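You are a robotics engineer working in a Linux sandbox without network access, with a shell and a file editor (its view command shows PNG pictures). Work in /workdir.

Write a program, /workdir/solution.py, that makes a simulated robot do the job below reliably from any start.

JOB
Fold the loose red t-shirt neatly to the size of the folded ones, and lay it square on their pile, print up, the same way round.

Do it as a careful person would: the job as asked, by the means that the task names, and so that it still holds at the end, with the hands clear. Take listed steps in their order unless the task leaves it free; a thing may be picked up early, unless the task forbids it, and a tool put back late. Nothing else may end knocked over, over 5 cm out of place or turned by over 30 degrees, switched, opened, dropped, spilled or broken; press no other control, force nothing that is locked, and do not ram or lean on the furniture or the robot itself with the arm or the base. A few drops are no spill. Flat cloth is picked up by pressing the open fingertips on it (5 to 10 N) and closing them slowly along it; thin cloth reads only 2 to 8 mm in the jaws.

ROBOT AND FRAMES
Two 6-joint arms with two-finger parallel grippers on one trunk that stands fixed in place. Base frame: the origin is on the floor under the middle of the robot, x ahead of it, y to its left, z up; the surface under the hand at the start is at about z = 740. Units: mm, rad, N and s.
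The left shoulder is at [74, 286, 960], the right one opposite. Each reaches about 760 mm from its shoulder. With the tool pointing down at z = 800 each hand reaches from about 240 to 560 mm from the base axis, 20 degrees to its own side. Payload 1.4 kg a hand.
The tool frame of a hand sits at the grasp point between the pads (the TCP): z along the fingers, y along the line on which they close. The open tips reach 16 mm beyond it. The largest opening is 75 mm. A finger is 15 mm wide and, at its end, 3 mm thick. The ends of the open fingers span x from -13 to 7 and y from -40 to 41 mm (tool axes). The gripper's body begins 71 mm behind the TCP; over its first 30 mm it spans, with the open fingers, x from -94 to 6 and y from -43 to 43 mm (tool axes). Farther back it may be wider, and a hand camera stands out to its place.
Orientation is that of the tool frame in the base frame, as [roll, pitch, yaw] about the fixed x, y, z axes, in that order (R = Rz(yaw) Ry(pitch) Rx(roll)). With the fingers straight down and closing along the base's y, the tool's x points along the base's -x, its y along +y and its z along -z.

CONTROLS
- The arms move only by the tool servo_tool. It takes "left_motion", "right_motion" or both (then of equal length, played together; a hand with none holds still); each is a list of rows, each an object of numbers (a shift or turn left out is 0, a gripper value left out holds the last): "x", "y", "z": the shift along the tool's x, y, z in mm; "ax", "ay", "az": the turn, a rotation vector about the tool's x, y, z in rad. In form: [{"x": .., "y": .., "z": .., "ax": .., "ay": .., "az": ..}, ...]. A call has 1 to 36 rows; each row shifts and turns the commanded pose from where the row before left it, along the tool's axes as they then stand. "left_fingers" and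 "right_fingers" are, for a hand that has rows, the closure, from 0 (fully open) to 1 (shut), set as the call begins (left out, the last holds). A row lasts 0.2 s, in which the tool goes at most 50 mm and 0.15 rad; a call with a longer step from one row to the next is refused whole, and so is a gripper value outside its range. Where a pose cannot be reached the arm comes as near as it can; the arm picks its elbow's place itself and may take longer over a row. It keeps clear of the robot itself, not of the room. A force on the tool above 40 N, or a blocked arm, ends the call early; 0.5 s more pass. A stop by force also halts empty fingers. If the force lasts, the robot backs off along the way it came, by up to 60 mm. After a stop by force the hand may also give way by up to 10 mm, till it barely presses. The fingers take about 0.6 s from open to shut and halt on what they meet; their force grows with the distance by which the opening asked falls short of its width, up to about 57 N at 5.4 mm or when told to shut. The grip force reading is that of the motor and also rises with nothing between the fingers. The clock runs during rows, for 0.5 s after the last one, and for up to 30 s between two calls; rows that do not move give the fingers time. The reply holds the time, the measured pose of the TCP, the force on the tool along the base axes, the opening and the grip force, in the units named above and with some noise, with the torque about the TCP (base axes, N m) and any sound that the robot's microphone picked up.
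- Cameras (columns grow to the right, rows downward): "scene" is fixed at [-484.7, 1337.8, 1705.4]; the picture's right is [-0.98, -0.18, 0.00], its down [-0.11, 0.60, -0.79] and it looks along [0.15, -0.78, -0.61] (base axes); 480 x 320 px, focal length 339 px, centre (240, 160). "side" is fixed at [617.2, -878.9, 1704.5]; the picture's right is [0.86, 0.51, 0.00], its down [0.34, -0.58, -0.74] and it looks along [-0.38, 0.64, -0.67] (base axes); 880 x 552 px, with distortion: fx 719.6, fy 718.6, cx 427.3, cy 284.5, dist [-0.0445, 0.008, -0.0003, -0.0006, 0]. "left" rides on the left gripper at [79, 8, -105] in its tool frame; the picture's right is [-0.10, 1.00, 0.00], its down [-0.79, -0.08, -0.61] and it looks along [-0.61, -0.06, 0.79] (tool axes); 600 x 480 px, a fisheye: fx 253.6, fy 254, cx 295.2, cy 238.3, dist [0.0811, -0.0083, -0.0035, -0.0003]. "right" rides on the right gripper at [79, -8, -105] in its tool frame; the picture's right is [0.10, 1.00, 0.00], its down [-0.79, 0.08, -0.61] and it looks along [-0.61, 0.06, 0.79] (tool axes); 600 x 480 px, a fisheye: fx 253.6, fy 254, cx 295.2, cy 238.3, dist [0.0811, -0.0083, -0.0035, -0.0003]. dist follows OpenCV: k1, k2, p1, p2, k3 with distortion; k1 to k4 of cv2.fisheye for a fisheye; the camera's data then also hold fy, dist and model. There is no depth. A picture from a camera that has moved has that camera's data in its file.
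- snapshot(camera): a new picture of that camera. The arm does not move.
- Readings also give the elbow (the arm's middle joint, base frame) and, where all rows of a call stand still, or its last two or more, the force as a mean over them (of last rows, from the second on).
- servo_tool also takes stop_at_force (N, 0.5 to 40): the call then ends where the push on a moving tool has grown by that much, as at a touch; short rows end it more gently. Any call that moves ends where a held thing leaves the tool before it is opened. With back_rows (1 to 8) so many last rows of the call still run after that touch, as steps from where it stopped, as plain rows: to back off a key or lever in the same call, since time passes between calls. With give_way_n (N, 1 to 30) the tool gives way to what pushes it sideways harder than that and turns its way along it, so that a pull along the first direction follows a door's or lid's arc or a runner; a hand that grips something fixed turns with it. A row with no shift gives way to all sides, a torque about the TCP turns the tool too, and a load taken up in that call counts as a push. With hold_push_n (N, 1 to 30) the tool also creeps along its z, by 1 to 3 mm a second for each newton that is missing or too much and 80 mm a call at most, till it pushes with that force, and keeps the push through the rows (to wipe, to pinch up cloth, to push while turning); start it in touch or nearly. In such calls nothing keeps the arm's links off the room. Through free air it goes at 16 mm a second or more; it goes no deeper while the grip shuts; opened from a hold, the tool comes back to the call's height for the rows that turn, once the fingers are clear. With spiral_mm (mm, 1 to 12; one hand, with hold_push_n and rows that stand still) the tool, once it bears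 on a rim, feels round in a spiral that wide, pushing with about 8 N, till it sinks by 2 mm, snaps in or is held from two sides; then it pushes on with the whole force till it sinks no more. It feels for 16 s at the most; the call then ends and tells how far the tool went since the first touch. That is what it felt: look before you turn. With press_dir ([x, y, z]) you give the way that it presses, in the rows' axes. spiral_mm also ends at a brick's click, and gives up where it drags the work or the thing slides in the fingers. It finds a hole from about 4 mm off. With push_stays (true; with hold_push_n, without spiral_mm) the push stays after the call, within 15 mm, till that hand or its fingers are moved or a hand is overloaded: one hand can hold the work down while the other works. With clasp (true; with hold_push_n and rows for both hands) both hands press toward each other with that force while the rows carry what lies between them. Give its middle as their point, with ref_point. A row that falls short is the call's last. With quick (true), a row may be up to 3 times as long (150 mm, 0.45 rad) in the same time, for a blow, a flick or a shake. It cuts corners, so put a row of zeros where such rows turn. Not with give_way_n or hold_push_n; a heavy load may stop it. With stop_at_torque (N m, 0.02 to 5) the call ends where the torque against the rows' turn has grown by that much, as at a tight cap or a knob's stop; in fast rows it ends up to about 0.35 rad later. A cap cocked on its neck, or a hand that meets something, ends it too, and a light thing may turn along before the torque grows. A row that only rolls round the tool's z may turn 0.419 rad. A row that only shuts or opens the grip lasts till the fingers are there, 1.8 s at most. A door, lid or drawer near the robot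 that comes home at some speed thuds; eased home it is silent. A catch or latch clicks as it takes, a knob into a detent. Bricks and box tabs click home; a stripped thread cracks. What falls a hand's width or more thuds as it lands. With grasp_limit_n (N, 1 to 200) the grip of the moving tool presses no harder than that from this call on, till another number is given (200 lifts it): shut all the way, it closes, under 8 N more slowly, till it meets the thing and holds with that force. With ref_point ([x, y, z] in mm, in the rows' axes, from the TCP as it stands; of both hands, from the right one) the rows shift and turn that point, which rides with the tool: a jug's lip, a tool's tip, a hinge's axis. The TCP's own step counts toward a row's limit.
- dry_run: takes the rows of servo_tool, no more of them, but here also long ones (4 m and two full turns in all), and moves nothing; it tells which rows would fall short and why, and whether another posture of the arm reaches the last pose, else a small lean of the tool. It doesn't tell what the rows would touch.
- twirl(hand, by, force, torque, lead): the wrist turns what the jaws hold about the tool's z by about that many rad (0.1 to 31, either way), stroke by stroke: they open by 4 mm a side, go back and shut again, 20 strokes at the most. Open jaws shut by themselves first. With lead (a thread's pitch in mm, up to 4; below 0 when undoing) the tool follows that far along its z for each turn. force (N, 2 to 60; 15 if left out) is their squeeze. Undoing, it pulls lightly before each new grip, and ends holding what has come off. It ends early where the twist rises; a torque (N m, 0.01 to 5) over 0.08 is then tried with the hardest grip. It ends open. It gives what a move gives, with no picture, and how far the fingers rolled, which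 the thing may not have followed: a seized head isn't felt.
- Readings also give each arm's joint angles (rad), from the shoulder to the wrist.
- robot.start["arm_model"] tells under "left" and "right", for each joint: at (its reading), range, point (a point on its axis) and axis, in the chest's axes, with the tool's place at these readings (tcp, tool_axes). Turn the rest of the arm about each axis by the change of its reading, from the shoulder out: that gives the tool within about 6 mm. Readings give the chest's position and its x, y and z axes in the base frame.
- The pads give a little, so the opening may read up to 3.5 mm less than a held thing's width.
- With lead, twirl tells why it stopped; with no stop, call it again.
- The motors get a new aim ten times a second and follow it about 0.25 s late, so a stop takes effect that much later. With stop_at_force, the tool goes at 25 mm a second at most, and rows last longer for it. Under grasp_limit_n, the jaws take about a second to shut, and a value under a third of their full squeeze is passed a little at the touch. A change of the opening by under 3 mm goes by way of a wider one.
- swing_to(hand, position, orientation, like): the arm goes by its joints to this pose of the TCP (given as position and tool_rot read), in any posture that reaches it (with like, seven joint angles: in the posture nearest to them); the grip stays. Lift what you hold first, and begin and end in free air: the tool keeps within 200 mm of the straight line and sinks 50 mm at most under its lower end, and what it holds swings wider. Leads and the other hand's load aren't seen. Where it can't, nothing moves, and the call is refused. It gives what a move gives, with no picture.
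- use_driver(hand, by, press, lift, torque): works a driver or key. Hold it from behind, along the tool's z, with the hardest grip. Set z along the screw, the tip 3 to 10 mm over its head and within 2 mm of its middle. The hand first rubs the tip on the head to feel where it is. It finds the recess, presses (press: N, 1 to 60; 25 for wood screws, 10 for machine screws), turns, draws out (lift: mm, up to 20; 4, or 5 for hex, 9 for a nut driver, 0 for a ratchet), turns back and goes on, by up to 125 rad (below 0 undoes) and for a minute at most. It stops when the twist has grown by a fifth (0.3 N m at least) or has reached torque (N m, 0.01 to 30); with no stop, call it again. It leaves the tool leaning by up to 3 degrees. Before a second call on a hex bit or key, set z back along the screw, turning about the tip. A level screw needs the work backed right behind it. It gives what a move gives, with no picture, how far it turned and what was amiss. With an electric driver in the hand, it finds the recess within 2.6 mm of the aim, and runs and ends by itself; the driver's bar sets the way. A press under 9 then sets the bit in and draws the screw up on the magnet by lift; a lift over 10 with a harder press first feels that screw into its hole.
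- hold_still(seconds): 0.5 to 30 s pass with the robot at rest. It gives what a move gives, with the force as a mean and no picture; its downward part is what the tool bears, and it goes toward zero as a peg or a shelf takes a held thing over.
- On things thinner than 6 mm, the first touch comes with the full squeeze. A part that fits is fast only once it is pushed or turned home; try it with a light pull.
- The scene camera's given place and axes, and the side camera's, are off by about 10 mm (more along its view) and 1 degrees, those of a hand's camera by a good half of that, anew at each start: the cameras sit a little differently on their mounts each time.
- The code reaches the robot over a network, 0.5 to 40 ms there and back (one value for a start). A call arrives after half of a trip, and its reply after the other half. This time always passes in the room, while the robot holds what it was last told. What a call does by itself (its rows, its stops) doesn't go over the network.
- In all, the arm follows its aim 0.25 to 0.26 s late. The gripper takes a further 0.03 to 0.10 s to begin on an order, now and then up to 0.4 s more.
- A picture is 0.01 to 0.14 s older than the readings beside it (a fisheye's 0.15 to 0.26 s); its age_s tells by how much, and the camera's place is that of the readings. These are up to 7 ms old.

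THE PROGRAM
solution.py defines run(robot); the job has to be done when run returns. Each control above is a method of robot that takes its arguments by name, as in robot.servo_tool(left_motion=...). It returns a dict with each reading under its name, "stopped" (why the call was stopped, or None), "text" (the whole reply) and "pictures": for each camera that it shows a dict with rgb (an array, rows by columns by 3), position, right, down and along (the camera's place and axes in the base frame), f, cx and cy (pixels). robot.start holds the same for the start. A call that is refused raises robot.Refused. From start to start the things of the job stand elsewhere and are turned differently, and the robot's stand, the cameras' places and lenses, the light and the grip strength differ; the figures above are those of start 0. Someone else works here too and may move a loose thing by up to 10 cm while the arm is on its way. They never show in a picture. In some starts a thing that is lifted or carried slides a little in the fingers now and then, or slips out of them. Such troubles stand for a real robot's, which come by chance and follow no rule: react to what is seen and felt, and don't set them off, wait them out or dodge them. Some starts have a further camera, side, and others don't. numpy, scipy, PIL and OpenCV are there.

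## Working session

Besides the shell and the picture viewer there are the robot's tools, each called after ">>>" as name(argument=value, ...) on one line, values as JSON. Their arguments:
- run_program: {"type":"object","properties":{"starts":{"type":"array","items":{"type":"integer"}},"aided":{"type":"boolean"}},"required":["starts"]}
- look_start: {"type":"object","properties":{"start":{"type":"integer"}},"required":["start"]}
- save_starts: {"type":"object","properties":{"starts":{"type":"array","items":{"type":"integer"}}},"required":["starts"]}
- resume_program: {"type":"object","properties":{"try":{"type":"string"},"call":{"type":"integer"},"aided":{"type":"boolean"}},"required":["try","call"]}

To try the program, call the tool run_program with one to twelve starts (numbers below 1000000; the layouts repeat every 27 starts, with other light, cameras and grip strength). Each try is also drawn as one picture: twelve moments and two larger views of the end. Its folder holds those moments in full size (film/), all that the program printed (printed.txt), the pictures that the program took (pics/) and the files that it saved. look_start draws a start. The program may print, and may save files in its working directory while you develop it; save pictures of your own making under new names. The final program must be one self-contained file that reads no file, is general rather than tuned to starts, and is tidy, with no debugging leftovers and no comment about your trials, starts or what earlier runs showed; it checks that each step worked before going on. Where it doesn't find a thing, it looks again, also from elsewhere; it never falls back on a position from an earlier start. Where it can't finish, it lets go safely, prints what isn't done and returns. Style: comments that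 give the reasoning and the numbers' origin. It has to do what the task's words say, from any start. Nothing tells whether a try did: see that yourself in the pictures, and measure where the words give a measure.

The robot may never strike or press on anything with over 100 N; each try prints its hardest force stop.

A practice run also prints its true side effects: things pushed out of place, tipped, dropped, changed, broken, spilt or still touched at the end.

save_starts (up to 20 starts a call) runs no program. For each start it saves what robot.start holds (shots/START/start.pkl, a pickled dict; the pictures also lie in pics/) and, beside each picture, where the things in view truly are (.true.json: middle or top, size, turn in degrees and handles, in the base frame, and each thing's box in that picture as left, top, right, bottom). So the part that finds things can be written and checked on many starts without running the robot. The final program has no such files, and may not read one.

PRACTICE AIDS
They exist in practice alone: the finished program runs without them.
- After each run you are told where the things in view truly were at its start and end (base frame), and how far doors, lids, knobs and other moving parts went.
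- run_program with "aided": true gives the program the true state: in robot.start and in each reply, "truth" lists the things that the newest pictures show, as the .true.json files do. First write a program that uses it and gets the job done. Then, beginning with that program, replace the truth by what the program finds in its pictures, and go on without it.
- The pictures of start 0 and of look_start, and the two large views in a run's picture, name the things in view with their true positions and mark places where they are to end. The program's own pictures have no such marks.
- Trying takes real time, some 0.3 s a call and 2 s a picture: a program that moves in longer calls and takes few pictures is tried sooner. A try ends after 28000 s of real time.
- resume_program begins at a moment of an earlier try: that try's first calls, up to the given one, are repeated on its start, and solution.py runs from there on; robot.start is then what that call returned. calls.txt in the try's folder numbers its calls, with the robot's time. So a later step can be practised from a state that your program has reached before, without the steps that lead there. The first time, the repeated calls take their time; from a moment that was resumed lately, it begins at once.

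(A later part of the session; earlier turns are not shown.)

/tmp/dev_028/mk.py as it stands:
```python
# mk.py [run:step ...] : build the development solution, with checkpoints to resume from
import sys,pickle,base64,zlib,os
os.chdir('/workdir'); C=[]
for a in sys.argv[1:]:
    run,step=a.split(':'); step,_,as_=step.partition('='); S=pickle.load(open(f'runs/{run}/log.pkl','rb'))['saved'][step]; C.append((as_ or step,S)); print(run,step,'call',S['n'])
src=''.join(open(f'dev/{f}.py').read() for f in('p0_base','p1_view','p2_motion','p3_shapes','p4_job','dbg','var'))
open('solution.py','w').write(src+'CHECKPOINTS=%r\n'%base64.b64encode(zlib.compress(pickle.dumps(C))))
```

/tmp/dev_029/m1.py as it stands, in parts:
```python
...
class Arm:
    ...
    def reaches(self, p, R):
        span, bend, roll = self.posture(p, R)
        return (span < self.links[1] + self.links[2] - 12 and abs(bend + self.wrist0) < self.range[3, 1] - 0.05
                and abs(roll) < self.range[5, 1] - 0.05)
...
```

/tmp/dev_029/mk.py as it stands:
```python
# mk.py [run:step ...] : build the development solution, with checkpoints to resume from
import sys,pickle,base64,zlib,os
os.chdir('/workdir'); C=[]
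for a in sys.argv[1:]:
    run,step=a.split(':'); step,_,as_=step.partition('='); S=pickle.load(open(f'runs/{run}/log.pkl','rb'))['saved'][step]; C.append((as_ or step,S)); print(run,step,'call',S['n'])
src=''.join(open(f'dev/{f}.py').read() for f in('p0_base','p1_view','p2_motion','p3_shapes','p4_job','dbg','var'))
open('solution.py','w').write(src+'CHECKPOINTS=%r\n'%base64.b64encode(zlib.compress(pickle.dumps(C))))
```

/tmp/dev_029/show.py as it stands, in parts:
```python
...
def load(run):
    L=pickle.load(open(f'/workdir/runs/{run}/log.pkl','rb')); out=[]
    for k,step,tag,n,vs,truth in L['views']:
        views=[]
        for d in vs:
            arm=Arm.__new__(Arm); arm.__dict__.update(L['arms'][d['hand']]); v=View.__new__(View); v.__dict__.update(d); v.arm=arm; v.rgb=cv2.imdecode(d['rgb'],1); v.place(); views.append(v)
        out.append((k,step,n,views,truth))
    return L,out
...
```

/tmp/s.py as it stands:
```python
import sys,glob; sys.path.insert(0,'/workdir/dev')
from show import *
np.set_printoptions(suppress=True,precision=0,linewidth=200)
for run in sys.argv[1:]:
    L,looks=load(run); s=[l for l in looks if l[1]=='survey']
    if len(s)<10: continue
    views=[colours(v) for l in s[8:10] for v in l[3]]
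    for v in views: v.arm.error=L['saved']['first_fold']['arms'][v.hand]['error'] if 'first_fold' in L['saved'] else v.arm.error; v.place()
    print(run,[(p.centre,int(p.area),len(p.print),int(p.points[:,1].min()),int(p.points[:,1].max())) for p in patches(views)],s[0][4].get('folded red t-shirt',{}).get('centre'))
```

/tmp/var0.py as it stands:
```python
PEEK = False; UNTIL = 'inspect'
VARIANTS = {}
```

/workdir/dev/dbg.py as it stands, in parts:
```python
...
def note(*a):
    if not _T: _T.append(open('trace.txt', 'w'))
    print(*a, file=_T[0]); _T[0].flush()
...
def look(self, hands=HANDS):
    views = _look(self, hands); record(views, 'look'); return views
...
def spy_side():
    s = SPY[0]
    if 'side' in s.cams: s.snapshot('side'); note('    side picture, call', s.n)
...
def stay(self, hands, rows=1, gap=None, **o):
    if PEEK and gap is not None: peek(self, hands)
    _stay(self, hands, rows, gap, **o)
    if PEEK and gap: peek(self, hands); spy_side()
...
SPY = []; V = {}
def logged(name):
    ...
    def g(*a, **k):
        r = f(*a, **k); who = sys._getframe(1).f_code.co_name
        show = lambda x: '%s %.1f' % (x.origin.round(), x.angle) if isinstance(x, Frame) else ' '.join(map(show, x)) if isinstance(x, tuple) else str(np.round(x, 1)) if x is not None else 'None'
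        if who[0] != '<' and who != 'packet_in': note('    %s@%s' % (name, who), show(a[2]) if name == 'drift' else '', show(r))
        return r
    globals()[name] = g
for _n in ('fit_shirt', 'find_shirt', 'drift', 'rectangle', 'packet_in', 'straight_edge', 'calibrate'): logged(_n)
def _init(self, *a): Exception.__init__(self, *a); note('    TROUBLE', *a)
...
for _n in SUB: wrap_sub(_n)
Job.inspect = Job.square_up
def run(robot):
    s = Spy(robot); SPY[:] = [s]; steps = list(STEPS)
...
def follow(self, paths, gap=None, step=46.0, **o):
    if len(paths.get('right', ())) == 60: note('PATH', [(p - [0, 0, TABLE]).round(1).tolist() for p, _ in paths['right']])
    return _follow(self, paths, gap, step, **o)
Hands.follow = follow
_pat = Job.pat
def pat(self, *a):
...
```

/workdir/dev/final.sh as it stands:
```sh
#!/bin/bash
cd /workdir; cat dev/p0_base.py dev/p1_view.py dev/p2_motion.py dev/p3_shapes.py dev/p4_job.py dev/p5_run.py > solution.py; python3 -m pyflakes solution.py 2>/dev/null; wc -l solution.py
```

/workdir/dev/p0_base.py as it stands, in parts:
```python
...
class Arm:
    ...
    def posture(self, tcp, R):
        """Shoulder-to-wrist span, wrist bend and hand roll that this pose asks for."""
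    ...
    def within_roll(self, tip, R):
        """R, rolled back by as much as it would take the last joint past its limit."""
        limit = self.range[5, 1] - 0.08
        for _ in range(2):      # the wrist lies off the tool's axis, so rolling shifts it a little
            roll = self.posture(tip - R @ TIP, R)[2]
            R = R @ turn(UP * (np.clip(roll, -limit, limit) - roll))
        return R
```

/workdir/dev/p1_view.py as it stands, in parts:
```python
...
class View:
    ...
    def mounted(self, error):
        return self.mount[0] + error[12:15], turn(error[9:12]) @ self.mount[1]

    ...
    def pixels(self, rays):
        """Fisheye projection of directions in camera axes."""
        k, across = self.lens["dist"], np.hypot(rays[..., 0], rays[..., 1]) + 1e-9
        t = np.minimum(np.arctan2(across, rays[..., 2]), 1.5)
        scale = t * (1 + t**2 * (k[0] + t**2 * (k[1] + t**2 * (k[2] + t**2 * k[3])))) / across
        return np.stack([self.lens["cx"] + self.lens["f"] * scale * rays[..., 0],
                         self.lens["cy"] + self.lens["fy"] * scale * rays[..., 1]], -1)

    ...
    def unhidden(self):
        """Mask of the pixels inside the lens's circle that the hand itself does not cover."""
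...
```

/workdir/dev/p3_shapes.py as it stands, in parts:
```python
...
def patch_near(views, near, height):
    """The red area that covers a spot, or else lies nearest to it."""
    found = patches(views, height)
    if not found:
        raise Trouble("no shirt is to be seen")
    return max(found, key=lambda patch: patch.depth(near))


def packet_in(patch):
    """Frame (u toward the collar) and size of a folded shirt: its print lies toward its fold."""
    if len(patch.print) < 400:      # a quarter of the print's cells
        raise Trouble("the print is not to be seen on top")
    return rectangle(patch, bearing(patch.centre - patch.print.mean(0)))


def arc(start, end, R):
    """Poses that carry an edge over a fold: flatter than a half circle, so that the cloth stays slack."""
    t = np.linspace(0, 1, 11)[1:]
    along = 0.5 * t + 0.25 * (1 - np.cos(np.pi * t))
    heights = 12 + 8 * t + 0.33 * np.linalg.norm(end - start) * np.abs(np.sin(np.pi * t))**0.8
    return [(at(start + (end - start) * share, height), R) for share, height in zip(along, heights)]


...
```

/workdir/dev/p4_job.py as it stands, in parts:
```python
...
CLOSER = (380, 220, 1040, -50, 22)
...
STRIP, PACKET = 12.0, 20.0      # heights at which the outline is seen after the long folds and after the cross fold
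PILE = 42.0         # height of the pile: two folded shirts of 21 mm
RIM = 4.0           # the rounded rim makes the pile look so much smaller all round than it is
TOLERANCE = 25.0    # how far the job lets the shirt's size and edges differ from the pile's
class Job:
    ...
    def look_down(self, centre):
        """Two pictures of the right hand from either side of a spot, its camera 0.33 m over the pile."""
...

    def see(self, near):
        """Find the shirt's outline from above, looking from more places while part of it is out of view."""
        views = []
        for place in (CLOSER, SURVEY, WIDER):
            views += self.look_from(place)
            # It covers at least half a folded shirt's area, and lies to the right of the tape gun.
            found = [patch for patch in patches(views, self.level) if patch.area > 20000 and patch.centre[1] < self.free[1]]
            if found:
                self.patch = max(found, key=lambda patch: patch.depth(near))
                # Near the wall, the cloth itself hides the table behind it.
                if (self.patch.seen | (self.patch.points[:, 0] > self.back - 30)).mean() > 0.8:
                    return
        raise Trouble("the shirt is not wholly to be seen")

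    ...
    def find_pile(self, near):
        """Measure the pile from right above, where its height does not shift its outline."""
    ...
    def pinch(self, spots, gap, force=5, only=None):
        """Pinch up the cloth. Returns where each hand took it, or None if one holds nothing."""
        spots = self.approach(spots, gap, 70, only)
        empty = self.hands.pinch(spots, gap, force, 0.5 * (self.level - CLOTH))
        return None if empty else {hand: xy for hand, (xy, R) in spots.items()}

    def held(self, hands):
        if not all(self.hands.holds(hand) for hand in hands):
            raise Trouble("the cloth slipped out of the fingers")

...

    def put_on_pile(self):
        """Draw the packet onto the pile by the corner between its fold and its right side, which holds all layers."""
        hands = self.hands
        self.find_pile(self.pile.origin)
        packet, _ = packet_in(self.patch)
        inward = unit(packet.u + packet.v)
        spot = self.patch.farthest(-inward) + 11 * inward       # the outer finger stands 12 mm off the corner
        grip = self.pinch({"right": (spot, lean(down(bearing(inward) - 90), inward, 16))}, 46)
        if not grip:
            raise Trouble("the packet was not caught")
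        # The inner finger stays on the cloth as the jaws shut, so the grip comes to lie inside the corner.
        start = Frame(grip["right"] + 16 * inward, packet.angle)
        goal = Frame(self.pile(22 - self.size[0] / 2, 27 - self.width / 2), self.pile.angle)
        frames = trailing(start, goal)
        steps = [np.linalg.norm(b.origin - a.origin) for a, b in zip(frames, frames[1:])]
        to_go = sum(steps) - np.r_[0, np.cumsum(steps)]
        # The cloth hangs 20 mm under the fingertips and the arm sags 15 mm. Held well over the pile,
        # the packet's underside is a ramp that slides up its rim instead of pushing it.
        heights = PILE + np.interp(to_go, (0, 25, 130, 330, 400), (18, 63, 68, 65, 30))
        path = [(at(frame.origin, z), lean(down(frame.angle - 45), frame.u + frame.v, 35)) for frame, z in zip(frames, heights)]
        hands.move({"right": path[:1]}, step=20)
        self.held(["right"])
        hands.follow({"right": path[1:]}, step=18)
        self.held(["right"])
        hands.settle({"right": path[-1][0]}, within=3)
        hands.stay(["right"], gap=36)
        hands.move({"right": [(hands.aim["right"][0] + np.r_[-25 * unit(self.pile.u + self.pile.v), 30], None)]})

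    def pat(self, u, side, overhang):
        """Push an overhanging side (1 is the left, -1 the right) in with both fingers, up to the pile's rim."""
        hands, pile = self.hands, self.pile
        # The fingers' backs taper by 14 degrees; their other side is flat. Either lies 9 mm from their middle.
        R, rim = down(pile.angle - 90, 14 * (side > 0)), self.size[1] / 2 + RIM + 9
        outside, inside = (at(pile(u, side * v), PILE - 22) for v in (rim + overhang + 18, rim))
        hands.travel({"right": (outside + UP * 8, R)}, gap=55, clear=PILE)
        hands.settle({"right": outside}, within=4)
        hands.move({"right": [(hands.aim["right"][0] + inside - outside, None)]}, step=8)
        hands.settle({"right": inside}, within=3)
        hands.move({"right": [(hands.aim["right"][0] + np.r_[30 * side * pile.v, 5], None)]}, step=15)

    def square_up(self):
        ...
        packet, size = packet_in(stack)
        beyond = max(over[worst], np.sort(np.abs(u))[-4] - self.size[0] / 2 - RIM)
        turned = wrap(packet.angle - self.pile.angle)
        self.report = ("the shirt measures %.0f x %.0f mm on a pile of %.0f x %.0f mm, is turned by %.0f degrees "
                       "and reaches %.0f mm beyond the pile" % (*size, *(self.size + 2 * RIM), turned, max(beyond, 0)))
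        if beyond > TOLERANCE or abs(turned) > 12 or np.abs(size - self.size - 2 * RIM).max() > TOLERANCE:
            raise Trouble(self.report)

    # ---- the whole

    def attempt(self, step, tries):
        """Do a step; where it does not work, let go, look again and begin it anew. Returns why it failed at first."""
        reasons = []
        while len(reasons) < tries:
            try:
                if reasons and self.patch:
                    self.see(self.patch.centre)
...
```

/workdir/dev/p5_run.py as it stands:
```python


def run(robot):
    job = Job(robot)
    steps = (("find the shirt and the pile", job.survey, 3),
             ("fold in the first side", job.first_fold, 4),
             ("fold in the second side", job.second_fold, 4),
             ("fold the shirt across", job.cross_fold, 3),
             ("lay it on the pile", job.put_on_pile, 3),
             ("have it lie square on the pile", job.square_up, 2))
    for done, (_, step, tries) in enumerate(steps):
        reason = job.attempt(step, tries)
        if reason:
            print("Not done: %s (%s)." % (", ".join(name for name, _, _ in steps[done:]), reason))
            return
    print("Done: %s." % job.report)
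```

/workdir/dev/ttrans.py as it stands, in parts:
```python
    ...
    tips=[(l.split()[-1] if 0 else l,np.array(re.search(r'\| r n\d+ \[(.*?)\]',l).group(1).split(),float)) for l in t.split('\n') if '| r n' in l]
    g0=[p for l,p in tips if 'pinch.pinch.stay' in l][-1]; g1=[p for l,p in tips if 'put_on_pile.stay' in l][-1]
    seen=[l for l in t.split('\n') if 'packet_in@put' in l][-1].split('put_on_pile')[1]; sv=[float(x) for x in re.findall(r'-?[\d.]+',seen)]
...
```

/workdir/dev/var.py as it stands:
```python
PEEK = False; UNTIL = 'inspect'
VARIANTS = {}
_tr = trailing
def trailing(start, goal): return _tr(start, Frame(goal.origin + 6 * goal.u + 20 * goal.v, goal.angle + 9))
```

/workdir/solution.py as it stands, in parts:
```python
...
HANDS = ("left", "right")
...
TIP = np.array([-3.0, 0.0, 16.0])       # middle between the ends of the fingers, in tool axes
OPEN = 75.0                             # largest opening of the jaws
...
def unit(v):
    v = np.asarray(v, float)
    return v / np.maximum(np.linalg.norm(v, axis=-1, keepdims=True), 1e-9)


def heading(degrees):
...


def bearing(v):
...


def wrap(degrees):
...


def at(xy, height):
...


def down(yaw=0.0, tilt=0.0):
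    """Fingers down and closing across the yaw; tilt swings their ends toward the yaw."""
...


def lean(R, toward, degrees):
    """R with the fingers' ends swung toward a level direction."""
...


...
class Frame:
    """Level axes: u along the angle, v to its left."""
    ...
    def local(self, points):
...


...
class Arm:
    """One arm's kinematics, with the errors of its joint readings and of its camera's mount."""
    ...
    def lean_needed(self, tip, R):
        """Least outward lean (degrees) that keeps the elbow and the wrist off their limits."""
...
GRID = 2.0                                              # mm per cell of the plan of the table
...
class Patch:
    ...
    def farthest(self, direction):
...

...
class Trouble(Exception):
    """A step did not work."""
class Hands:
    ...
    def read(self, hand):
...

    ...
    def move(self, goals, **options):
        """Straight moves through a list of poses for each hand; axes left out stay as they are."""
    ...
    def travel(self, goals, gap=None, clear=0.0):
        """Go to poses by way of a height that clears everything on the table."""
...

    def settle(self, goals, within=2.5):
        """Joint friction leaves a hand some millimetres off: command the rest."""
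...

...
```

View /workdir/view/a.png

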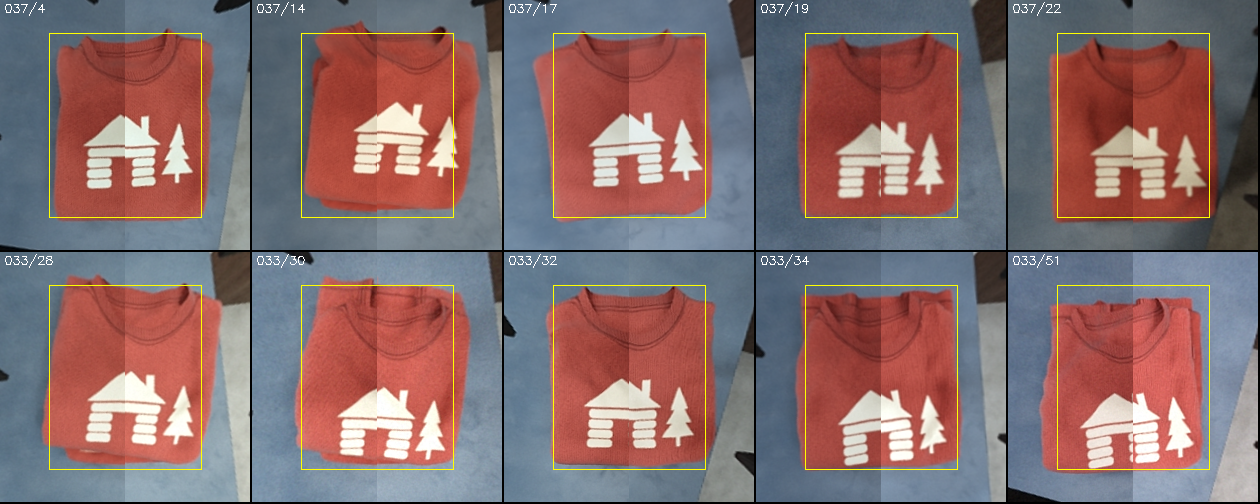

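```bash
cd /workdir && sed -n '/== put_on_pile/,/== inspect/p' runs/037_start14/trace.txt | cut -c1-200; sed -i "s/^    g0=\[p for l,p in tips/    if not [1 for l,p in tips if 'put_on_pile.stay' in l]: continue\n    g0=[p for l,p in tips/" dev/ttrans.py; python3 dev/ttrans.py '03[3-9]|04'; cat dev/show.py dev/ttrail.py | head -80
```

```text
== put_on_pile after call 139
140 t=180.9 r=2327 put_on_pile.find_pile.look_down.travel | r n4 [ 402 -384  257] off[-4  4  2] F[-2  0  0] g75.0 
142 t=185.3 r=2333 put_on_pile.find_pile.look_down.travel | r n17 [ 395 -421  254] off[ 0  2 -1] F[ 0  0 -1] g75.0 
    packet_in@find_pile  [ 392. -402.] -5.5 [217.  182.3]
    packet_in@put_on_pile  [627.  16.] 6.9 [248.8 215.6]
144 t=188.2 r=2339 put_on_pile.pinch.approach.travel | r n9 [526 -91  82] off[-2 -3  7] F[-3 -1  0] g46.1 
    drift@approach [527.8 -87.1] [-1.2 14.7]
146 t=189.6 r=2343 put_on_pile.pinch.pinch.touch.travel | r n2 [532 -74  37] off[ 5 -2 13] F[1 0 1] g46.1 
147 t=190.3 r=2346 put_on_pile.pinch.pinch.touch.settle | r n1 [527 -72  22] off[ 5 -1 11] F[0 0 0] g46.1 
148 t=192.5 r=2366 put_on_pile.pinch.pinch.touch.stay.stay | r n8 [526 -71   8] off[ 3  0 -2] F[-3 -2  3] g46.2 
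149 t=195.7 r=2399 put_on_pile.pinch.pinch.stay.stay | r n1 [540 -57   7] off[17 13 -3] F[-1  0  5] g5.7 
150 t=196.4 r=2405 put_on_pile.pinch.pinch.lift_off | r n1 [538 -58  10] off[15 13 -8] F[3 0 2] g5.7 
151 t=197.6 r=2418 put_on_pile | r n3 [525 -68  58] off[-11  -8 -14] F[ 3  1 -1] g5.5 
PATH [[538.0, -61.4, 72.0], [540.6, -64.5, 72.0], [543.9, -68.1, 72.0], [547.7, -72.1, 72.0], [551.6, -76.3, 72.0], [555.7, -80.6, 72.0], [559.8, -84.8, 72.0], [563.7, -89.0, 72.0], [567.5, -93.1, 72.
152 t=205.2 r=2502 put_on_pile | r n35 [ 296 -476   57] off[ -4 -10  -3] F[1 1 1] g5.3 
153 t=205.9 r=2509 put_on_pile.settle | r n1 [ 297 -470   55] off[ -7 -13  -7] F[ 1 -2  0] g5.3 
154 t=206.7 r=2514 put_on_pile.settle | r n1 [ 299 -465   57] off[ -8 -12  -9] F[ 0 -2 -1] g5.2 
155 t=207.6 r=2521 put_on_pile.stay.stay | r n1 [ 297 -462   57] off[ -9  -9 -10] F[ 0 -1  1] g36.3 
156 t=208.3 r=2524 put_on_pile | r n1 [ 276 -470   85] off[-11  -2 -11] F[ 0  1 -1] g36.3 
    side picture, call 157
    {'level': 20.0, 'shirt': ([544.0, -207.0], -92.4), 'strip': ([478.0, 6.0], 183.0), 'width': 197.8, 'pile': ([392.0, -402.0], -5.5), 'size': [217.0, 182.3], 'free': [-297.0, 353.0], 'front': 156.0}
    TRUTH ('own_corners', [[486.0, -384.0, 792.0], [467.0, -447.0, 788.0], [472.0, -388.0, 798.0], [431.0, -448.0, 789.0]]) ('neck', [511.0, -434.0, 777.0]) ('top_z', 824.0) ('corners', [[288.0, -480.
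== inspect after call 157
033/28 pile [ 442. -420.]  -7 moved  0 seen [-3. -0.] -0.6 | pk [564.  16.]  7.6 fold  7.9 seen 10.5 [4. 6.] grip [-76. -61.] -> [-86. -68.] | end [ 9. -7.] side -7.4 fold -5.7 g [-85. -63.]
033/30 pile [ 434. -334.]  -8 moved  0 seen [-5. -3.] -1.5 | pk [570.  22.]  8.9 fold 11.8 seen  9.3 [-3.  1.] grip [-79. -63.] -> [-94. -68.] | end [12. -6.] side -5.3 fold -4.8 g [-88. -65.]
033/32 pile [ 459. -414.]  16 moved  0 seen [-2.  0.]  0.2 | pk [582.  15.]  6.1 fold  4.9 seen  3.9 [ 4. -0.] grip [-74. -59.] -> [-77. -62.] | end [-8. -1.] side  0.7 fold  2.7 g [-84. -64.]
033/34 pile [ 399. -470.]  -4 moved  0 seen [-5. -4.] -0.6 | pk [578.   5.]  6.7 fold 11.9 seen  7.1 [-2.  4.] grip [-73. -65.] -> [-90. -69.] | end [-1.  7.] side  2.4 fold  5.3 g [-88. -65.]
033/38 pile [ 584. -349.] -14 moved 33 seen [-4. -0.] -0.5 | pk [606.  40.]  5.3 fold  5.2 seen  7.5 [ 3. -1.] grip [-80. -66.] -> [-88. -73.] | end [ 15. -12.] side -11.8 fold -10.1 g [-86. -66.]
033/51 pile [ 444. -360.]  16 moved  0 seen [-5. -3.]  0.1 | pk [600.  12.]  6.5 fold  7.6 seen  7.3 [-0. -2.] grip [-70. -68.] -> [-80. -79.] | end [-6. 17.] side  1.9 fold  3.0 g [-84. -64.]
037/14 pile [ 396. -399.]  -5 moved  2 seen [-3. -4.] -0.5 | pk [611.  19.]  6.0 fold  6.5 seen  6.9 [15. -5.] grip [-79. -68.] -> [-88. -71.] | end [  4. -12.] side -7.6 fold -4.8 g [-93. -71.]
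037/17 pile [ 432. -341.] -12 moved  0 seen [-2. -7.] -0.7 | pk [606.  33.]  7.9 fold  9.2 seen  6.9 [ 9. -5.] grip [-79. -78.] -> [-85. -84.] | end [-10.  14.] side  3.9 fold  5.5 g [-89. -75.]
037/19 pile [ 467. -352.] -11 moved  0 seen [-5.  1.] -1.5 | pk [612.  19.]  5.6 fold  7.8 seen  5.0 [13.  4.] grip [-75. -58.] -> [-84. -70.] | end [-8.  1.] side -1.8 fold  0.5 g [-94. -66.]
037/22 pile [ 425. -365.]  16 moved  0 seen [-6. -2.]  0.2 | pk [609.  20.] 12.1 fold 13.4 seen  8.6 [ 4. -5.] grip [-76. -75.] -> [-80. -78.] | end [-14.   6.] side  1.7 fold  3.4 g [-92. -74.]
037/4 pile [ 390. -307.]  10 moved  1 seen [-6. -3.] -1.4 | pk [605.  64.]  3.4 fold  8.2 seen  5.8 [ 3. -9.] grip [-77. -67.] -> [-82. -69.] | end [-7. -4.] side -3.9 fold  1.0 g [-93. -68.]
041/38 pile [ 584. -349.] -14 moved  0 seen [-4.  0.] -0.8 | pk [606.  40.]  5.3 fold  5.2 seen  7.5 [ 3. -1.] grip [-75. -64.] -> [-82. -61.] | end [-5. -3.] side -0.3 fold  0.5 g [-87. -63.]
042/38 pile [ 584. -349.] -14 moved 38 seen [-4.  0.] -1.3 | pk [606.  40.]  5.3 fold  5.2 seen  7.5 [ 3. -1.] grip [-81. -68.] -> [-109.  -31.] | end [ 8. 11.] side 15.3 fold 15.9 g [-89. -48.]
# show.py out cols mm_per_px regex runs... : plan views of a run's looks ("step k" matched by regex); env BOX=x0,x1,y0,y1  H=height RAW=1
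import sys,re,os,pickle
exec(''.join(open('/workdir/dev/%s.py'%f).read() for f in('p0_base','p1_view','p2_motion','p3_shapes')))
def load(run):
    L=pickle.load(open(f'/workdir/runs/{run}/log.pkl','rb')); out=[]
    for k,step,tag,n,vs,truth in L['views']:
        views=[]
        for d in vs:
            arm=Arm.__new__(Arm); arm.__dict__.update(L['arms'][d['hand']]); v=View.__new__(View); v.__dict__.update(d); v.arm=arm; v.rgb=cv2.imdecode(d['rgb'],1); v.place(); views.append(v)
        out.append((k,step,n,views,truth))
    return L,out
def colours(v):
    r,g,b=cv2.split(cv2.GaussianBlur(v.rgb.astype(np.float32),(0,0),0.9)); v.red=(r-g)/(r+g+14); v.blue=(b-r)/(b+r+14)-(0.65*getattr(v.arm,'table_blue',.12)-0.025); v.light=g; return v
def ortho(v,h,X,Y):
    cells=np.stack(np.meshgrid(X,Y,[TABLE+h],indexing='ij'),-1)[:,:,0]
    px=v.project(cells).astype(np.float32); free=cv2.remap(v.unhidden().astype(np.float32),px,None,cv2.INTER_LINEAR)>.99
    d=np.linalg.norm(cells-v.position,axis=-1); im=cv2.remap(v.rgb,px,None,cv2.INTER_CUBIC).astype(np.float32)
    red=(im[...,0]>1.5*im[...,1])&free
    if red.sum()>50: im*=200/np.percentile(im[...,0][red],70)
    return np.clip(im,0,255).astype(np.uint8),np.where(free,d/(v.position[2]-TABLE)*d,1e9)
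def mosaic(views,h,box,s):
    X=np.arange(box[1],box[0],-s); Y=np.arange(box[3],box[2],-s); o=[ortho(v,h,X,Y) for v in views]
    w=np.array([a[1] for a in o]); im=np.take_along_axis(np.array([a[0] for a in o]),w.argmin(0)[None,...,None],0)[0]; im[w.min(0)>1e8]=0
    im=np.ascontiguousarray(im[...,::-1])
    for x in range(0,900,100):
        for y in range(-800,700,100):
            c=(int((box[3]-y)/s),int((box[1]-x)/s)); cv2.drawMarker(im,c,(0,255,255) if y==0 and x==400 else (255,255,255),cv2.MARKER_CROSS,5)
    return im
def sheet(ims,cols,out):
    H=max(i.shape[0] for i in ims); W=max(i.shape[1] for i in ims); ims=[np.pad(i,((0,H-i.shape[0]+2),(0,W-i.shape[1]+2),(0,0))) for i in ims]
    while len(ims)%cols: ims.append(ims[0]*0)
    cv2.imwrite(out,np.vstack([np.hstack(ims[i:i+cols]) for i in range(0,len(ims),cols)]))
if __name__=='__main__':
    out,cols,s,rx=sys.argv[1],int(sys.argv[2]),float(sys.argv[3]),sys.argv[4]; ims=[]
    box=[float(x) for x in os.environ.get('BOX','130,760,-340,380').split(',')]
    for run in sys.argv[5:]:
        L,looks=load(run); last={}
        for k,step,n,views,truth in looks: last[step]=k
        for k,step,n,views,truth in looks:
            name=f"{step} {k}"+(' last' if last[step]==k else '')
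            if not re.search(rx,name): continue
            if os.environ.get('RAW'):
                for v in views:
                    x0,y0,x1,y1=[int(x) for x in os.environ.get('CROP','100,40,500,360').split(',')]
                    im=v.rgb[y0:y1,x0:x1,::-1].astype(np.float32); im=(255*np.clip(im/np.percentile(im,99.5),0,1)**.75).astype(np.uint8); im=cv2.resize(im,None,fx=1/s,fy=1/s,interpolation=cv2.INTER_CUBIC)
                    cv2.putText(im,f'{run[:3]}/{run[9:]} {name} {v.hand[0]}',(4,14),0,0.45,(0,255,255),1); ims.append(im)
                continue
            im=mosaic(views,float(os.environ.get('H',6)),box,s); cv2.putText(im,f'{run[:3]}/{run[9:]} {name}',(4,14),0,0.45,(0,255,255),1); ims.append(im)
    sheet(ims,cols,'/workdir/view/'+out+'.png')
import sys,glob,re; sys.path.insert(0,'/workdir/dev')
from show import *
from scipy.optimize import least_squares
np.set_printoptions(suppress=True,precision=1,linewidth=220)
def fr(T,toward):
    c=np.array(T['corners'])[:,:2]; m=c.mean(0); l=Frame(m,toward).local(c); o=np.argsort(np.arctan2(l[:,1],l[:,0])); c=c[o]
    a=bearing((c[1]-c[0])+(c[2]-c[3])); b=bearing((c[3]-c[0])+(c[2]-c[1]))-90
    return Frame(m,a+wrap(b-a)/2)
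def trail(start,goal,b_=0.12,c_=0.48,diagonal=43.,L=160):
    axle=L*heading(diagonal); a,d=start(*axle),goal(*axle); D=np.linalg.norm(d-a)
    b=a-b_*D*heading(start.angle+diagonal); c=d+c_*D*heading(goal.angle+diagonal); t=np.linspace(0,1,61)[:,None]**1.5
    points=(1-t)**3*a+3*t*(1-t)**2*b+3*t**2*(1-t)*c+t**3*d; behind=(1-t)**2*(a-b)+2*t*(1-t)*(b-c)+t**2*(c-d)
    return np.array([Frame(p,bearing(q)-diagonal)(*-axle) for p,q in zip(points,behind)])
PAR={'030':dict(g=lambda s,w:np.array([30,17])-s/2),'031':dict(g=lambda s,w:np.array([28,18])-s/2),'033':dict(g=lambda s,w:(28-s[0]/2,31-w/2)),'034':dict(g=lambda s,w:(28-s[0]/2,31-w/2),off=4,c=.36,z=(18,63,75,75,30))}
def cases():
    out=[]
    for f in sorted(glob.glob('/workdir/runs/0[3-9]*/log.pkl')):
        run=f.split('/')[-2]; L=pickle.load(open(f,'rb')); S=L['saved']
        if 'inspect' not in S or 'put_on_pile' not in S: continue
        t=open(f[:-7]+'trace.txt').read().split('== put_on_pile')[1].split('== inspect')[0]
        num=lambda key:[float(x) for x in re.findall(r'-?\d+\.?\d*',[l for l in t.split('\n') if key in l][-1].split(key)[1])]
        J=S['inspect']['job']; T0=S['put_on_pile']['truth']; T1=L['views'][-1][5]; P=T0['folded red t-shirt']; pf=Frame(P['centre'][:2],P['yaw']+90)
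        if 'PATH' in t: path=np.array(eval(t.split('PATH')[-1].split('\n')[0])); xy=path[:,:2]; z=path[:,2]
        else:
            p=PAR[run[:3]]; pk=num('packet_in@put_on_pile'); dr=num('drift@approach'); inward=heading(pk[2]+45); pile=Frame(*J['pile'][1:])
            start=Frame(np.array(dr[:2])+dr[2:]+16*inward,pk[2]); goal=Frame(pile(*p['g'](J['size'][1],J.get('width',[0,0])[1])),pile.angle+p.get('off',-3.5))
            xy=trail(start,goal,c_=p.get('c',.48)); st=np.linalg.norm(np.diff(xy,axis=0),axis=1); go=st.sum()-np.r_[0,np.cumsum(st)]
            z=42+np.interp(go,(0,25,130,330,400),p.get('z',(18,63,63,52,30)))
        out.append(dict(run=run,xy=xy,z=z,a=fr(T0['red t-shirt'],0),b=fr(T1['red t-shirt'],pf.angle),pile=pf,moved=np.linalg.norm(np.array(T1['folded red t-shirt']['centre'])-P['centre'])))
    return out
def simulate(xy,z,a,pile,p):
```

```bash
cd /workdir && mkdir -p dev/old/v42 && cp dev/p*.py dev/dbg.py dev/old/v42/ && python3 - <<'E'
import re
p='dev/p4_job.py'; s=open(p).read()
a=s.index("    def put_on_pile(self):"); b=s.index("    # ---- the whole")
new='''    def put_on_pile(self):
        """Draw the packet onto the pile by the corner between its fold and its right side, which holds all layers."""
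        hands = self.hands
        self.find_pile(self.pile.origin)
        self.patch = patch_near(self.look_down(self.patch.centre), self.patch.centre, PACKET)
        packet, _ = packet_in(self.patch)
        marks, inward = packet.local(self.patch.print), unit(packet.u + packet.v)
        spot = self.patch.farthest(-inward) + 11 * inward       # the outer finger stands 12 mm off the corner
        grip = self.pinch({"right": (spot, lean(down(bearing(inward) - 90), inward, 16))}, 46)
        if not grip:
            raise Trouble("the packet was not caught")
        # The inner finger stays on the cloth as the jaws shut, so the grip comes to lie inside the corner.
        corner = packet.local(grip["right"] + 16 * inward)
        # The pile's rim turns the packet by some degrees, either way. So it stops short, with room to steer.
        goal = Frame(self.pile(*80 * heading(DIAGONAL)), self.pile.angle)
        frames = trailing(Frame(packet(*corner), packet.angle), Frame(goal(*corner), goal.angle))
        steps = [np.linalg.norm(b.origin - a.origin) for a, b in zip(frames, frames[1:])]
        to_go = sum(steps) - np.r_[0, np.cumsum(steps)]
        # The cloth hangs 20 mm under the fingertips and the arm sags 15 mm. Held well over the pile,
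        # the packet's underside is a ramp that slides up its rim instead of pushing it.
        self.draw(frames, np.interp(to_go, (0, 25, 100, 260, 330), (18, 63, 68, 65, 30)))
        # A grip beside the line first brings the trailing part back onto it, and at last sets the packet square.
        for short, steer in ((42, -1.0), (16, 0.0), (0, 0.8)):
            packet = self.find_packet(marks, goal)
            here = hands.tip("right")[:2]
            corner = packet.local(here)
            line = Frame(self.pile(*corner), self.pile.angle + DIAGONAL)
            (ahead, aside), off = line.local(here), line.local(packet(*corner + AXLE))[1]
            short, wanted = min(short, ahead - 8), np.clip(steer * off, -25, 25)
            way = ((ahead, (aside + wanted) / 2), (short + 14, wanted), (short, wanted))
            self.draw([Frame(line(*point), self.pile.angle) for point in way], (60, 60, 18))
            goal = Frame(self.pile.origin + short * line.u, self.pile.angle)
        hands.stay(["right"], gap=36)
        hands.move({"right": [(hands.aim["right"][0] + np.r_[-25 * line.u, 30], None)]})

    def draw(self, frames, heights):
        """Take the packet's corner through frames at heights over the pile. With the corner low, it would drag the pile."""
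        path = [(at(frame.origin, PILE + z), lean(down(frame.angle - 45), frame.u + frame.v, 35)) for frame, z in zip(frames, heights)]
        self.hands.move({"right": path[:1]}, step=20)
        self.held(["right"])
        self.hands.follow({"right": path[1:]}, step=18)
        self.held(["right"])
        self.hands.settle({"right": path[-1][0]}, within=3)

    def find_packet(self, marks, near):
        """The frame of the packet on the pile, from its print, with the left hand's camera as nearly above as it reaches."""
        hands, base = self.hands, self.hands.arms["left"].base
        for aside, height in ((0, 330), (10, 290)):
            yaw = bearing(near.origin - base) + aside
            tip = base + heading(yaw) * min(np.linalg.norm(near.origin - base) - 110, 580)
            if np.linalg.norm(hands.aim["left"][0] - at(tip, height)) > 60:
                hands.travel({"left": (at(tip, height), down(yaw, 30))}, gap=OPEN)
            packet, likeness = find_print(patch_near(hands.look(["left"]), near.origin, PILE + PACKET).print, marks, near)
            if likeness > 0.6:
                return packet
        raise Trouble("the packet's print is not to be seen on the pile")

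    def inspect(self):
        """Measure from above how the shirt lies on the pile."""
        x, y, z, yaw, tilt = CLOSER
        self.hands.travel({"left": (np.array([x, y, z]), down(yaw, tilt))})
        stack = patch_near(self.look_down(self.pile.origin), self.pile.origin, PILE + 12)
        packet, size = packet_in(stack)
        beyond = np.sort((np.abs(self.pile.local(stack.points)) - self.size / 2 - RIM).max(1))[-4]
        turned = wrap(packet.angle - self.pile.angle)
        self.report = ("the shirt measures %.0f x %.0f mm on a pile of %.0f x %.0f mm, is turned by %.0f degrees "
                       "and reaches %.0f mm beyond the pile" % (*size, *(self.size + 2 * RIM), turned, max(beyond, 0)))
        if beyond > TOLERANCE or abs(turned) > 12 or np.abs(size - self.size - 2 * RIM).max() > TOLERANCE:
            raise Trouble(self.report)

'''
open(p,'w').write(s[:a]+new+s[b:])
p='dev/p3_shapes.py'; s=open(p).read()
a=s.index("def trailing(start, goal):")
s=s[:a]+'''# Drawn by a corner, the packet follows like a trailer whose axle lies two thirds along its diagonal.
DIAGONAL = 43.0
AXLE = 160 * heading(DIAGONAL)


def trailing(start, goal):
    """Frames at the corner by which a packet is drawn: its axle runs on a curve that begins and ends along the diagonal."""
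    # The more it comes from the side, the shorter the last bend: its underside has to meet the pile's
    # far corner before its fold does.
    bend = np.interp(bearing(goal.local(start.origin)), (63, 80, 96), (0.48, 0.34, 0.17))
    a, d = start(*AXLE), goal(*AXLE)
    b = a - 0.12 * np.linalg.norm(d - a) * heading(start.angle + DIAGONAL)
    c = d + bend * np.linalg.norm(d - a) * heading(goal.angle + DIAGONAL)
    t = np.linspace(0, 1, 61)[:, None]**1.5
    points = (1 - t)**3 * a + 3 * t * (1 - t)**2 * b + 3 * t**2 * (1 - t) * c + t**3 * d
    behind = (1 - t)**2 * (a - b) + 2 * t * (1 - t) * (b - c) + t**2 * (c - d)
    return [Frame(Frame(p, bearing(q) - DIAGONAL)(*-AXLE), bearing(q) - DIAGONAL) for p, q in zip(points, behind)]
'''
s=s.replace('''def arc(start, end, R):''','''def find_print(cells, marks, near):
    """The frame, within 70 mm and 25 degrees of a guess, in which marks lie best on cells of print, and their likeness."""
    def picture(points, half):
        counts = np.histogram2d(*points.T, bins=[np.arange(-half, half + 1, GRID)] * 2)[0]
        return cv2.GaussianBlur(counts.astype(np.float32), (0, 0), 1.5)
    wanted, fits = picture(marks, 120), []
    for angle in near.angle + np.arange(-25, 26):
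        frame = Frame(near.origin, angle)
        _, likeness, _, (j, i) = cv2.minMaxLoc(cv2.matchTemplate(picture(frame.local(cells), 190), wanted, cv2.TM_CCOEFF_NORMED))
        fits.append((Frame(frame(i * GRID - 70, j * GRID - 70), angle), likeness))
    return max(fits, key=lambda fit: fit[1])


def arc(start, end, R):''')
open(p,'w').write(s)
p='dev/p5_run.py'; s=open(p).read(); open(p,'w').write(s.replace('job.square_up','job.inspect'))
p='dev/dbg.py'; s=open(p).read()
s=s.replace("Job.inspect = Job.square_up\n","")
s=s[:s.index("_pat = Job.pat")]+'''_fp = Job.find_packet
def find_packet(self, marks, near):
    r = _fp(self, marks, near); T = SPY[0].truth; S, P = T.get('red t-shirt'), T.get('folded red t-shirt')
    note('    PACKET', self.pile.local(r.origin).round(), round(wrap(r.angle - self.pile.angle), 1), 'grip', r.local(self.hands.tip('right')).round())
    if S and P:
        f = Frame(P['centre'][:2], P['yaw'] + 90); c = f.local(np.array(S['corners'])); l = c - c.mean(0)
        note('    PACKET true corners', c[np.argsort(np.arctan2(l[:, 1], l[:, 0]))].round().tolist(), 'mean', c.mean(0).round(), 'neck', f.local(np.array(S['neck'])).round(), 'pile', P['centre'], P['yaw'])
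    spy_side(); return r
Job.find_packet = find_packet
'''
s=s.replace("'straight_edge', 'calibrate')","'straight_edge', 'calibrate', 'find_print')").replace("str(np.round(x, 1))","str(np.round(x, 2 if np.ndim(x) == 0 else 1))")
open(p,'w').write(s)
E
cp /tmp/var0.py dev/var.py; python3 dev/mk.py 033_start38:put_on_pile; python3 -m pyflakes solution.py | head
cat > /tmp/t.py <<'E'
import sys; sys.path.insert(0,'/workdir/dev')
from show import *
L=pickle.load(open('/workdir/runs/037_start14/log.pkl','rb'))
A={h:Arm.__new__(Arm) for h in HANDS}
for h in HANDS: A[h].__dict__.update(L['arms'][h])
a=A['left']; print(a.base,a.links)
for p in ((412,-532),(389,-515),(317,-488),(584,-349),(362,-294),(430,-400)):
    o=np.array(p)+[58,55]; yaw=bearing(o-a.base); d=np.linalg.norm(o-a.base); tip=a.base+heading(yaw)*min(d-110,580); R=down(yaw,30)
    l=a.lean_needed(at(tip,330),R); R=lean(R,tip-a.base,l); cam=at(tip,330)-R@TIP+R@[79,8,-105]
    pr=o+[-35,0]; print(p,round(d),tip.round(),l,cam.round(),'view',round(np.degrees(np.arctan2(np.linalg.norm(pr-cam[:2]),cam[2]-802))),'axis',38+30+l)
a=A['right']
for c in ((610,20),(660,40),(610,80),(570,0)):
    c=np.array(c); out=bearing(c-a.base)
    for yaw in(out+65,out-65):
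        tip=at(c+20*heading(yaw),255); R=down(yaw); l=a.lean_needed(tip,R); R=lean(R,tip[:2]-a.base,l); print(c,l,(tip-R@TIP+R@[79,-8,-105]).round())
E
python3 /tmp/t.py
```

```text
033_start38 put_on_pile call 142
[ 60.  299.9] [np.float64(19.961212388028937), np.float64(264.03102090474135), np.float64(252.1889371086686), np.float64(73.99955063728684)]
(412, -532) 878 [ 331. -213.] 20 [ 270.  -81. 1085.] view 57 axis 88
(389, -515) 853 [ 323. -217.] 20 [ 264.  -84. 1085.] view 55 axis 88
(317, -488) 798 [ 289. -233.] 20 [ 239.  -96. 1085.] view 51 axis 88
(584, -349) 832 [ 466. -114.] 20 [ 370.   -5. 1085.] view 53 axis 88
(362, -294) 648 [ 359. -148.] 12 [ 287.  -25. 1105.] view 38 axis 80
(430, -400) 774 [ 381. -183.] 20 [ 307.  -58. 1085.] view 49 axis 88
[610  20] 48 [ 555.  -83. 1054.]
[610  20] 48 [ 488.   13. 1043.]
[660  40] 60 [ 596.  -68. 1030.]
[660  40] 60 [ 532.   30. 1018.]
[610  80] 54 [ 559.  -30. 1042.]
[610  80] 54 [ 486.   61. 1031.]
[570   0] 38 [ 526.  -97. 1072.]
[570   0] 38 [ 457.   -3. 1063.]
python3.13: No module named pyflakes
```

```bash
cd /workdir && cat > /tmp/t.py <<'E'
import sys; sys.path.insert(0,'/workdir/dev')
from show import *
import itertools
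L,looks=load('037_start14')
def search(hand,c,rad,h,hmin):
    v=[x for l in looks for x in l[3] if x.hand==hand and x.gap>70][-1]; m=v.unhidden(); a=v.arm; c=np.array(c,float)
    out=bearing(c-a.base); d=np.linalg.norm(c-a.base); P=np.array([at(c+rad*heading(k),h) for k in range(0,360,30)]+[at(c,h)]); res=[]
    for r,z,roll,tilt in itertools.product(range(440,740,20),range(hmin,420,30),(-100,-80,-60,-40,0,40,60,80,100),(0,15,30)):
        tip=at(a.base+r*heading(out),z); R=down(out+roll,tilt); l=a.lean_needed(tip,R)
        if l>=78: continue
        R=lean(R,tip[:2]-a.base,l); pos,ax=v.mounted(a.error); cam=tip-R@TIP+R@pos; px=v.pixels((P-cam)@(R@ax)).astype(int)
        if (px<0).any() or (px[:,0]>=600).any() or (px[:,1]>=480).any() or not m[px[:,1],px[:,0]].all(): continue
        if np.abs(a.within_roll(tip,R)-R).max()>1e-3: continue
        res.append((round(np.degrees(np.arctan2(np.linalg.norm(c-cam[:2]),cam[2]-740-h))),r,z,roll,tilt,l,cam.round().tolist()))
    res.sort(); print(hand,c,round(d))
    seen=set()
    for x in res:
        if (x[3],x[4]) not in seen and len(seen)<5: seen.add((x[3],x[4])); print('   ',x)
for p in ((412,-532),(584,-349),(430,-400),(362,-294)): search('left',np.array(p)+[20,40],120,62,210)
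for p in ((610,20),(660,40)): search('right',p,175,20,150)
E
python3 /tmp/t.py
```

```text
left [ 432. -492.] 875
    (36, 700, 390, -100, 15, 72, [417.0, -217.0, 1187.0])
    (37, 680, 390, -100, 0, 66, [376.0, -195.0, 1200.0])
    (38, 700, 390, 100, 15, 72, [224.0, -301.0, 1166.0])
    (39, 680, 390, 100, 0, 66, [232.0, -253.0, 1181.0])
    (40, 700, 390, -80, 0, 74, [381.0, -196.0, 1160.0])
left [ 604. -309.] 817
    (30, 700, 390, -100, 15, 72, [550.0, -94.0, 1187.0])
    (31, 700, 390, -100, 0, 72, [513.0, -94.0, 1190.0])
    (33, 680, 390, 100, 15, 68, [377.0, -216.0, 1172.0])
    (33, 700, 390, 100, 0, 72, [393.0, -192.0, 1169.0])
    (36, 680, 390, -80, 0, 70, [498.0, -71.0, 1168.0])
left [ 450. -360.] 767
    (26, 680, 390, -100, 15, 68, [456.0, -168.0, 1192.0])
    (26, 700, 390, -100, 0, 72, [428.0, -174.0, 1190.0])
    (29, 680, 390, 100, 0, 66, [283.0, -234.0, 1181.0])
    (30, 660, 390, 100, 15, 64, [263.0, -253.0, 1178.0])
    (32, 660, 390, -80, 0, 66, [409.0, -134.0, 1175.0])
left [ 382. -254.] 641
    (16, 640, 390, -100, 0, 58, [403.0, -140.0, 1213.0])
    (18, 620, 390, -100, 15, 56, [430.0, -131.0, 1207.0])
    (18, 640, 360, 100, 0, 54, [266.0, -212.0, 1172.0])
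    (22, 600, 360, 100, 15, 48, [237.0, -217.0, 1168.0])
    (22, 600, 390, -80, 0, 54, [381.0, -95.0, 1197.0])
right [610.  20.] 636
    (18, 600, 390, -100, 0, 50, [462.0, 28.0, 1213.0])
    (20, 560, 390, 100, 15, 46, [554.0, -136.0, 1214.0])
    (21, 540, 390, 100, 0, 42, [510.0, -129.0, 1233.0])
    (23, 560, 390, 80, 0, 48, [503.0, -136.0, 1205.0])
    (29, 500, 330, -80, 0, 28, [388.0, -18.0, 1167.0])
right [660.  40.] 690
    (22, 620, 390, -100, 0, 54, [479.0, 30.0, 1207.0])
    (23, 600, 390, 100, 15, 54, [581.0, -127.0, 1207.0])
    (24, 580, 300, 100, 0, 34, [560.0, -107.0, 1151.0])
    (26, 600, 360, 80, 0, 50, [537.0, -122.0, 1172.0])
    (32, 520, 360, -80, 0, 36, [398.0, -18.0, 1185.0])
```

```bash
cd /workdir && python3 - <<'E'
p='dev/p4_job.py'; s=open(p).read()
s=s.replace('''    def see(self, near):''','''    def look_far(self, hand, centre, height=390):
        """A steep picture of a distant spot: the hand has to lean far out, but rolled aside its camera still sees down."""
        hands, base = self.hands, self.hands.arms[hand].base
        outward, reach = bearing(centre - base), min(np.linalg.norm(centre - base) - 45, 680)
        tip = at(base + reach * heading(outward), height)
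        if np.linalg.norm(hands.aim[hand][0] - tip) > 20:
            hands.travel({hand: (tip, down(outward - 100, 5))}, gap=OPEN)
        return hands.look([hand])

    def see(self, near):''')
s=s.replace('patch_near(self.look_down(self.patch.centre), self.patch.centre, PACKET)','patch_near(self.look_far("right", self.patch.centre), self.patch.centre, PACKET)')
a=s.index('        """The frame of the packet on the pile, from'); b=s.index('            if likeness > 0.6')
s=s[:a]+'''        """The frame of the packet on the pile, from the marks of its print."""
        for height in (390, 350):
            stack = patch_near(self.look_far("left", self.pile(20, 40), height), near.origin, PILE + PACKET)
            packet, likeness = find_print(stack.print, marks, near)
'''+s[b:]
open(p,'w').write(s)
E
python3 dev/mk.py 033_start38:put_on_pile
cat > /tmp/t.py <<'E'
import sys; sys.path.insert(0,'/workdir/dev')
from show import *
L,looks=load('037_start14')
def chk(hand,c,rad,h,z=390):
    v=[x for l in looks for x in l[3] if x.hand==hand and x.gap>70][-1]; m=v.unhidden(); a=v.arm; c=np.array(c,float)
    out=bearing(c-a.base); d=np.linalg.norm(c-a.base); P=np.array([at(c+rad*heading(k),h) for k in range(0,360,30)]+[at(c,h)])
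    tip=at(a.base+min(d-45,680)*heading(out),z); R=down(out-100,5); l=a.lean_needed(tip,R)
    R=lean(R,tip[:2]-a.base,l); pos,ax=v.mounted(a.error); cam=tip-R@TIP+R@pos; px=v.pixels((P-cam)@(R@ax)).astype(int)
    ok=[0<=x<600 and 0<=y<480 and m[y,x] for x,y in px]
    print(hand,c,l,cam.round(),round(np.degrees(np.arctan2(np.linalg.norm(c-cam[:2]),cam[2]-740-h))),sum(ok),px[-1],px.min(0),px.max(0),np.round(np.degrees(a.posture(tip-R@TIP,R)[1:])))
for p in ((412,-532),(389,-515),(317,-488),(584,-349),(513,-401),(430,-400),(362,-294),(338,-342),(427,-305)):
    for z in (390,350): chk('left',np.array(p)+[20,40],130,62,z)
for p in ((610,20),(660,40),(605,70),(570,0),(640,-30)): chk('right',p,170,20)
E
python3 /tmp/t.py
```

```text
033_start38 put_on_pile call 142
left [ 432. -492.] 66 [ 388. -197. 1199.] 37 13 [170 136] [101  65] [219 206] [-46.  99.]
left [ 432. -492.] 62 [ 390. -202. 1165.] 39 13 [196 126] [124  51] [246 199] [-47.  99.]
left [ 409. -475.] 66 [ 380. -202. 1199.] 35 13 [160 143] [88 70] [212 216] [-46.  99.]
left [ 409. -475.] 62 [ 382. -207. 1165.] 37 13 [186 133] [110  55] [239 209] [-47.  99.]
left [ 337. -448.] 66 [ 345. -223. 1199.] 30 13 [139 159] [61 81] [196 240] [-46.  99.]
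left [ 337. -448.] 62 [ 347. -228. 1165.] 31 13 [163 149] [81 65] [222 233] [-47.  99.]
left [ 604. -309.] 66 [ 516.  -83. 1199.] 31 13 [147 153] [69 78] [203 231] [-46.  99.]
left [ 604. -309.] 62 [ 520.  -86. 1165.] 33 13 [172 143] [90 62] [229 225] [-47.  99.]
left [ 533. -361.] 66 [ 473. -130. 1199.] 31 13 [145 154] [66 79] [202 232] [-46.  99.]
left [ 533. -361.] 62 [ 475. -134. 1165.] 33 13 [170 144] [87 65] [228 226] [-47.  99.]
left [ 450. -360.] 66 [ 433. -164. 1199.] 26 13 [125 171] [40 89] [188 252] [-46.  99.]
left [ 450. -360.] 62 [ 436. -168. 1165.] 28 13 [148 160] [58 73] [213 245] [-47.  99.]
left [ 382. -254.] 50 [ 399. -113. 1221.] 19 13 [153 152] [68 70] [221 230] [-21.  98.]
left [ 382. -254.] 44 [ 404. -122. 1188.] 19 12 [180 142] [88 54] [251 224] [-18.  98.]
left [ 358. -302.] 56 [ 380. -155. 1214.] 20 13 [135 164] [50 80] [203 245] [-31.  98.]
left [ 358. -302.] 50 [ 384. -163. 1181.] 20 12 [162 153] [70 63] [233 236] [-27.  98.]
left [ 447. -265.] 58 [ 447. -113. 1211.] 20 13 [129 169] [42 85] [197 250] [-34.  98.]
left [ 447. -265.] 52 [ 452. -121. 1179.] 21 12 [156 157] [63 68] [227 242] [-29.  98.]
right [610.  20.] 50 [ 456.   35. 1210.] 19 12 [141 128] [34 27] [221 223] [-22.  98.]
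right [660.  40.] 60 [ 495.   51. 1194.] 21 10 [105 145] [-6 39] [187 246] [-38.  99.]
right [605.  70.] 54 [ 446.   72. 1204.] 20 11 [126 134] [18 30] [207 233] [-29.  98.]
right [570.   0.] 42 [ 426.   21. 1220.] 18 13 [169 117] [66 17] [250 208] [-9. 98.]
right [640. -30.] 50 [ 4.88e+02 -1.00e+00  1.21e+03] 19 12 [141 128] [33 26] [222 222] [-21.  98.]
```

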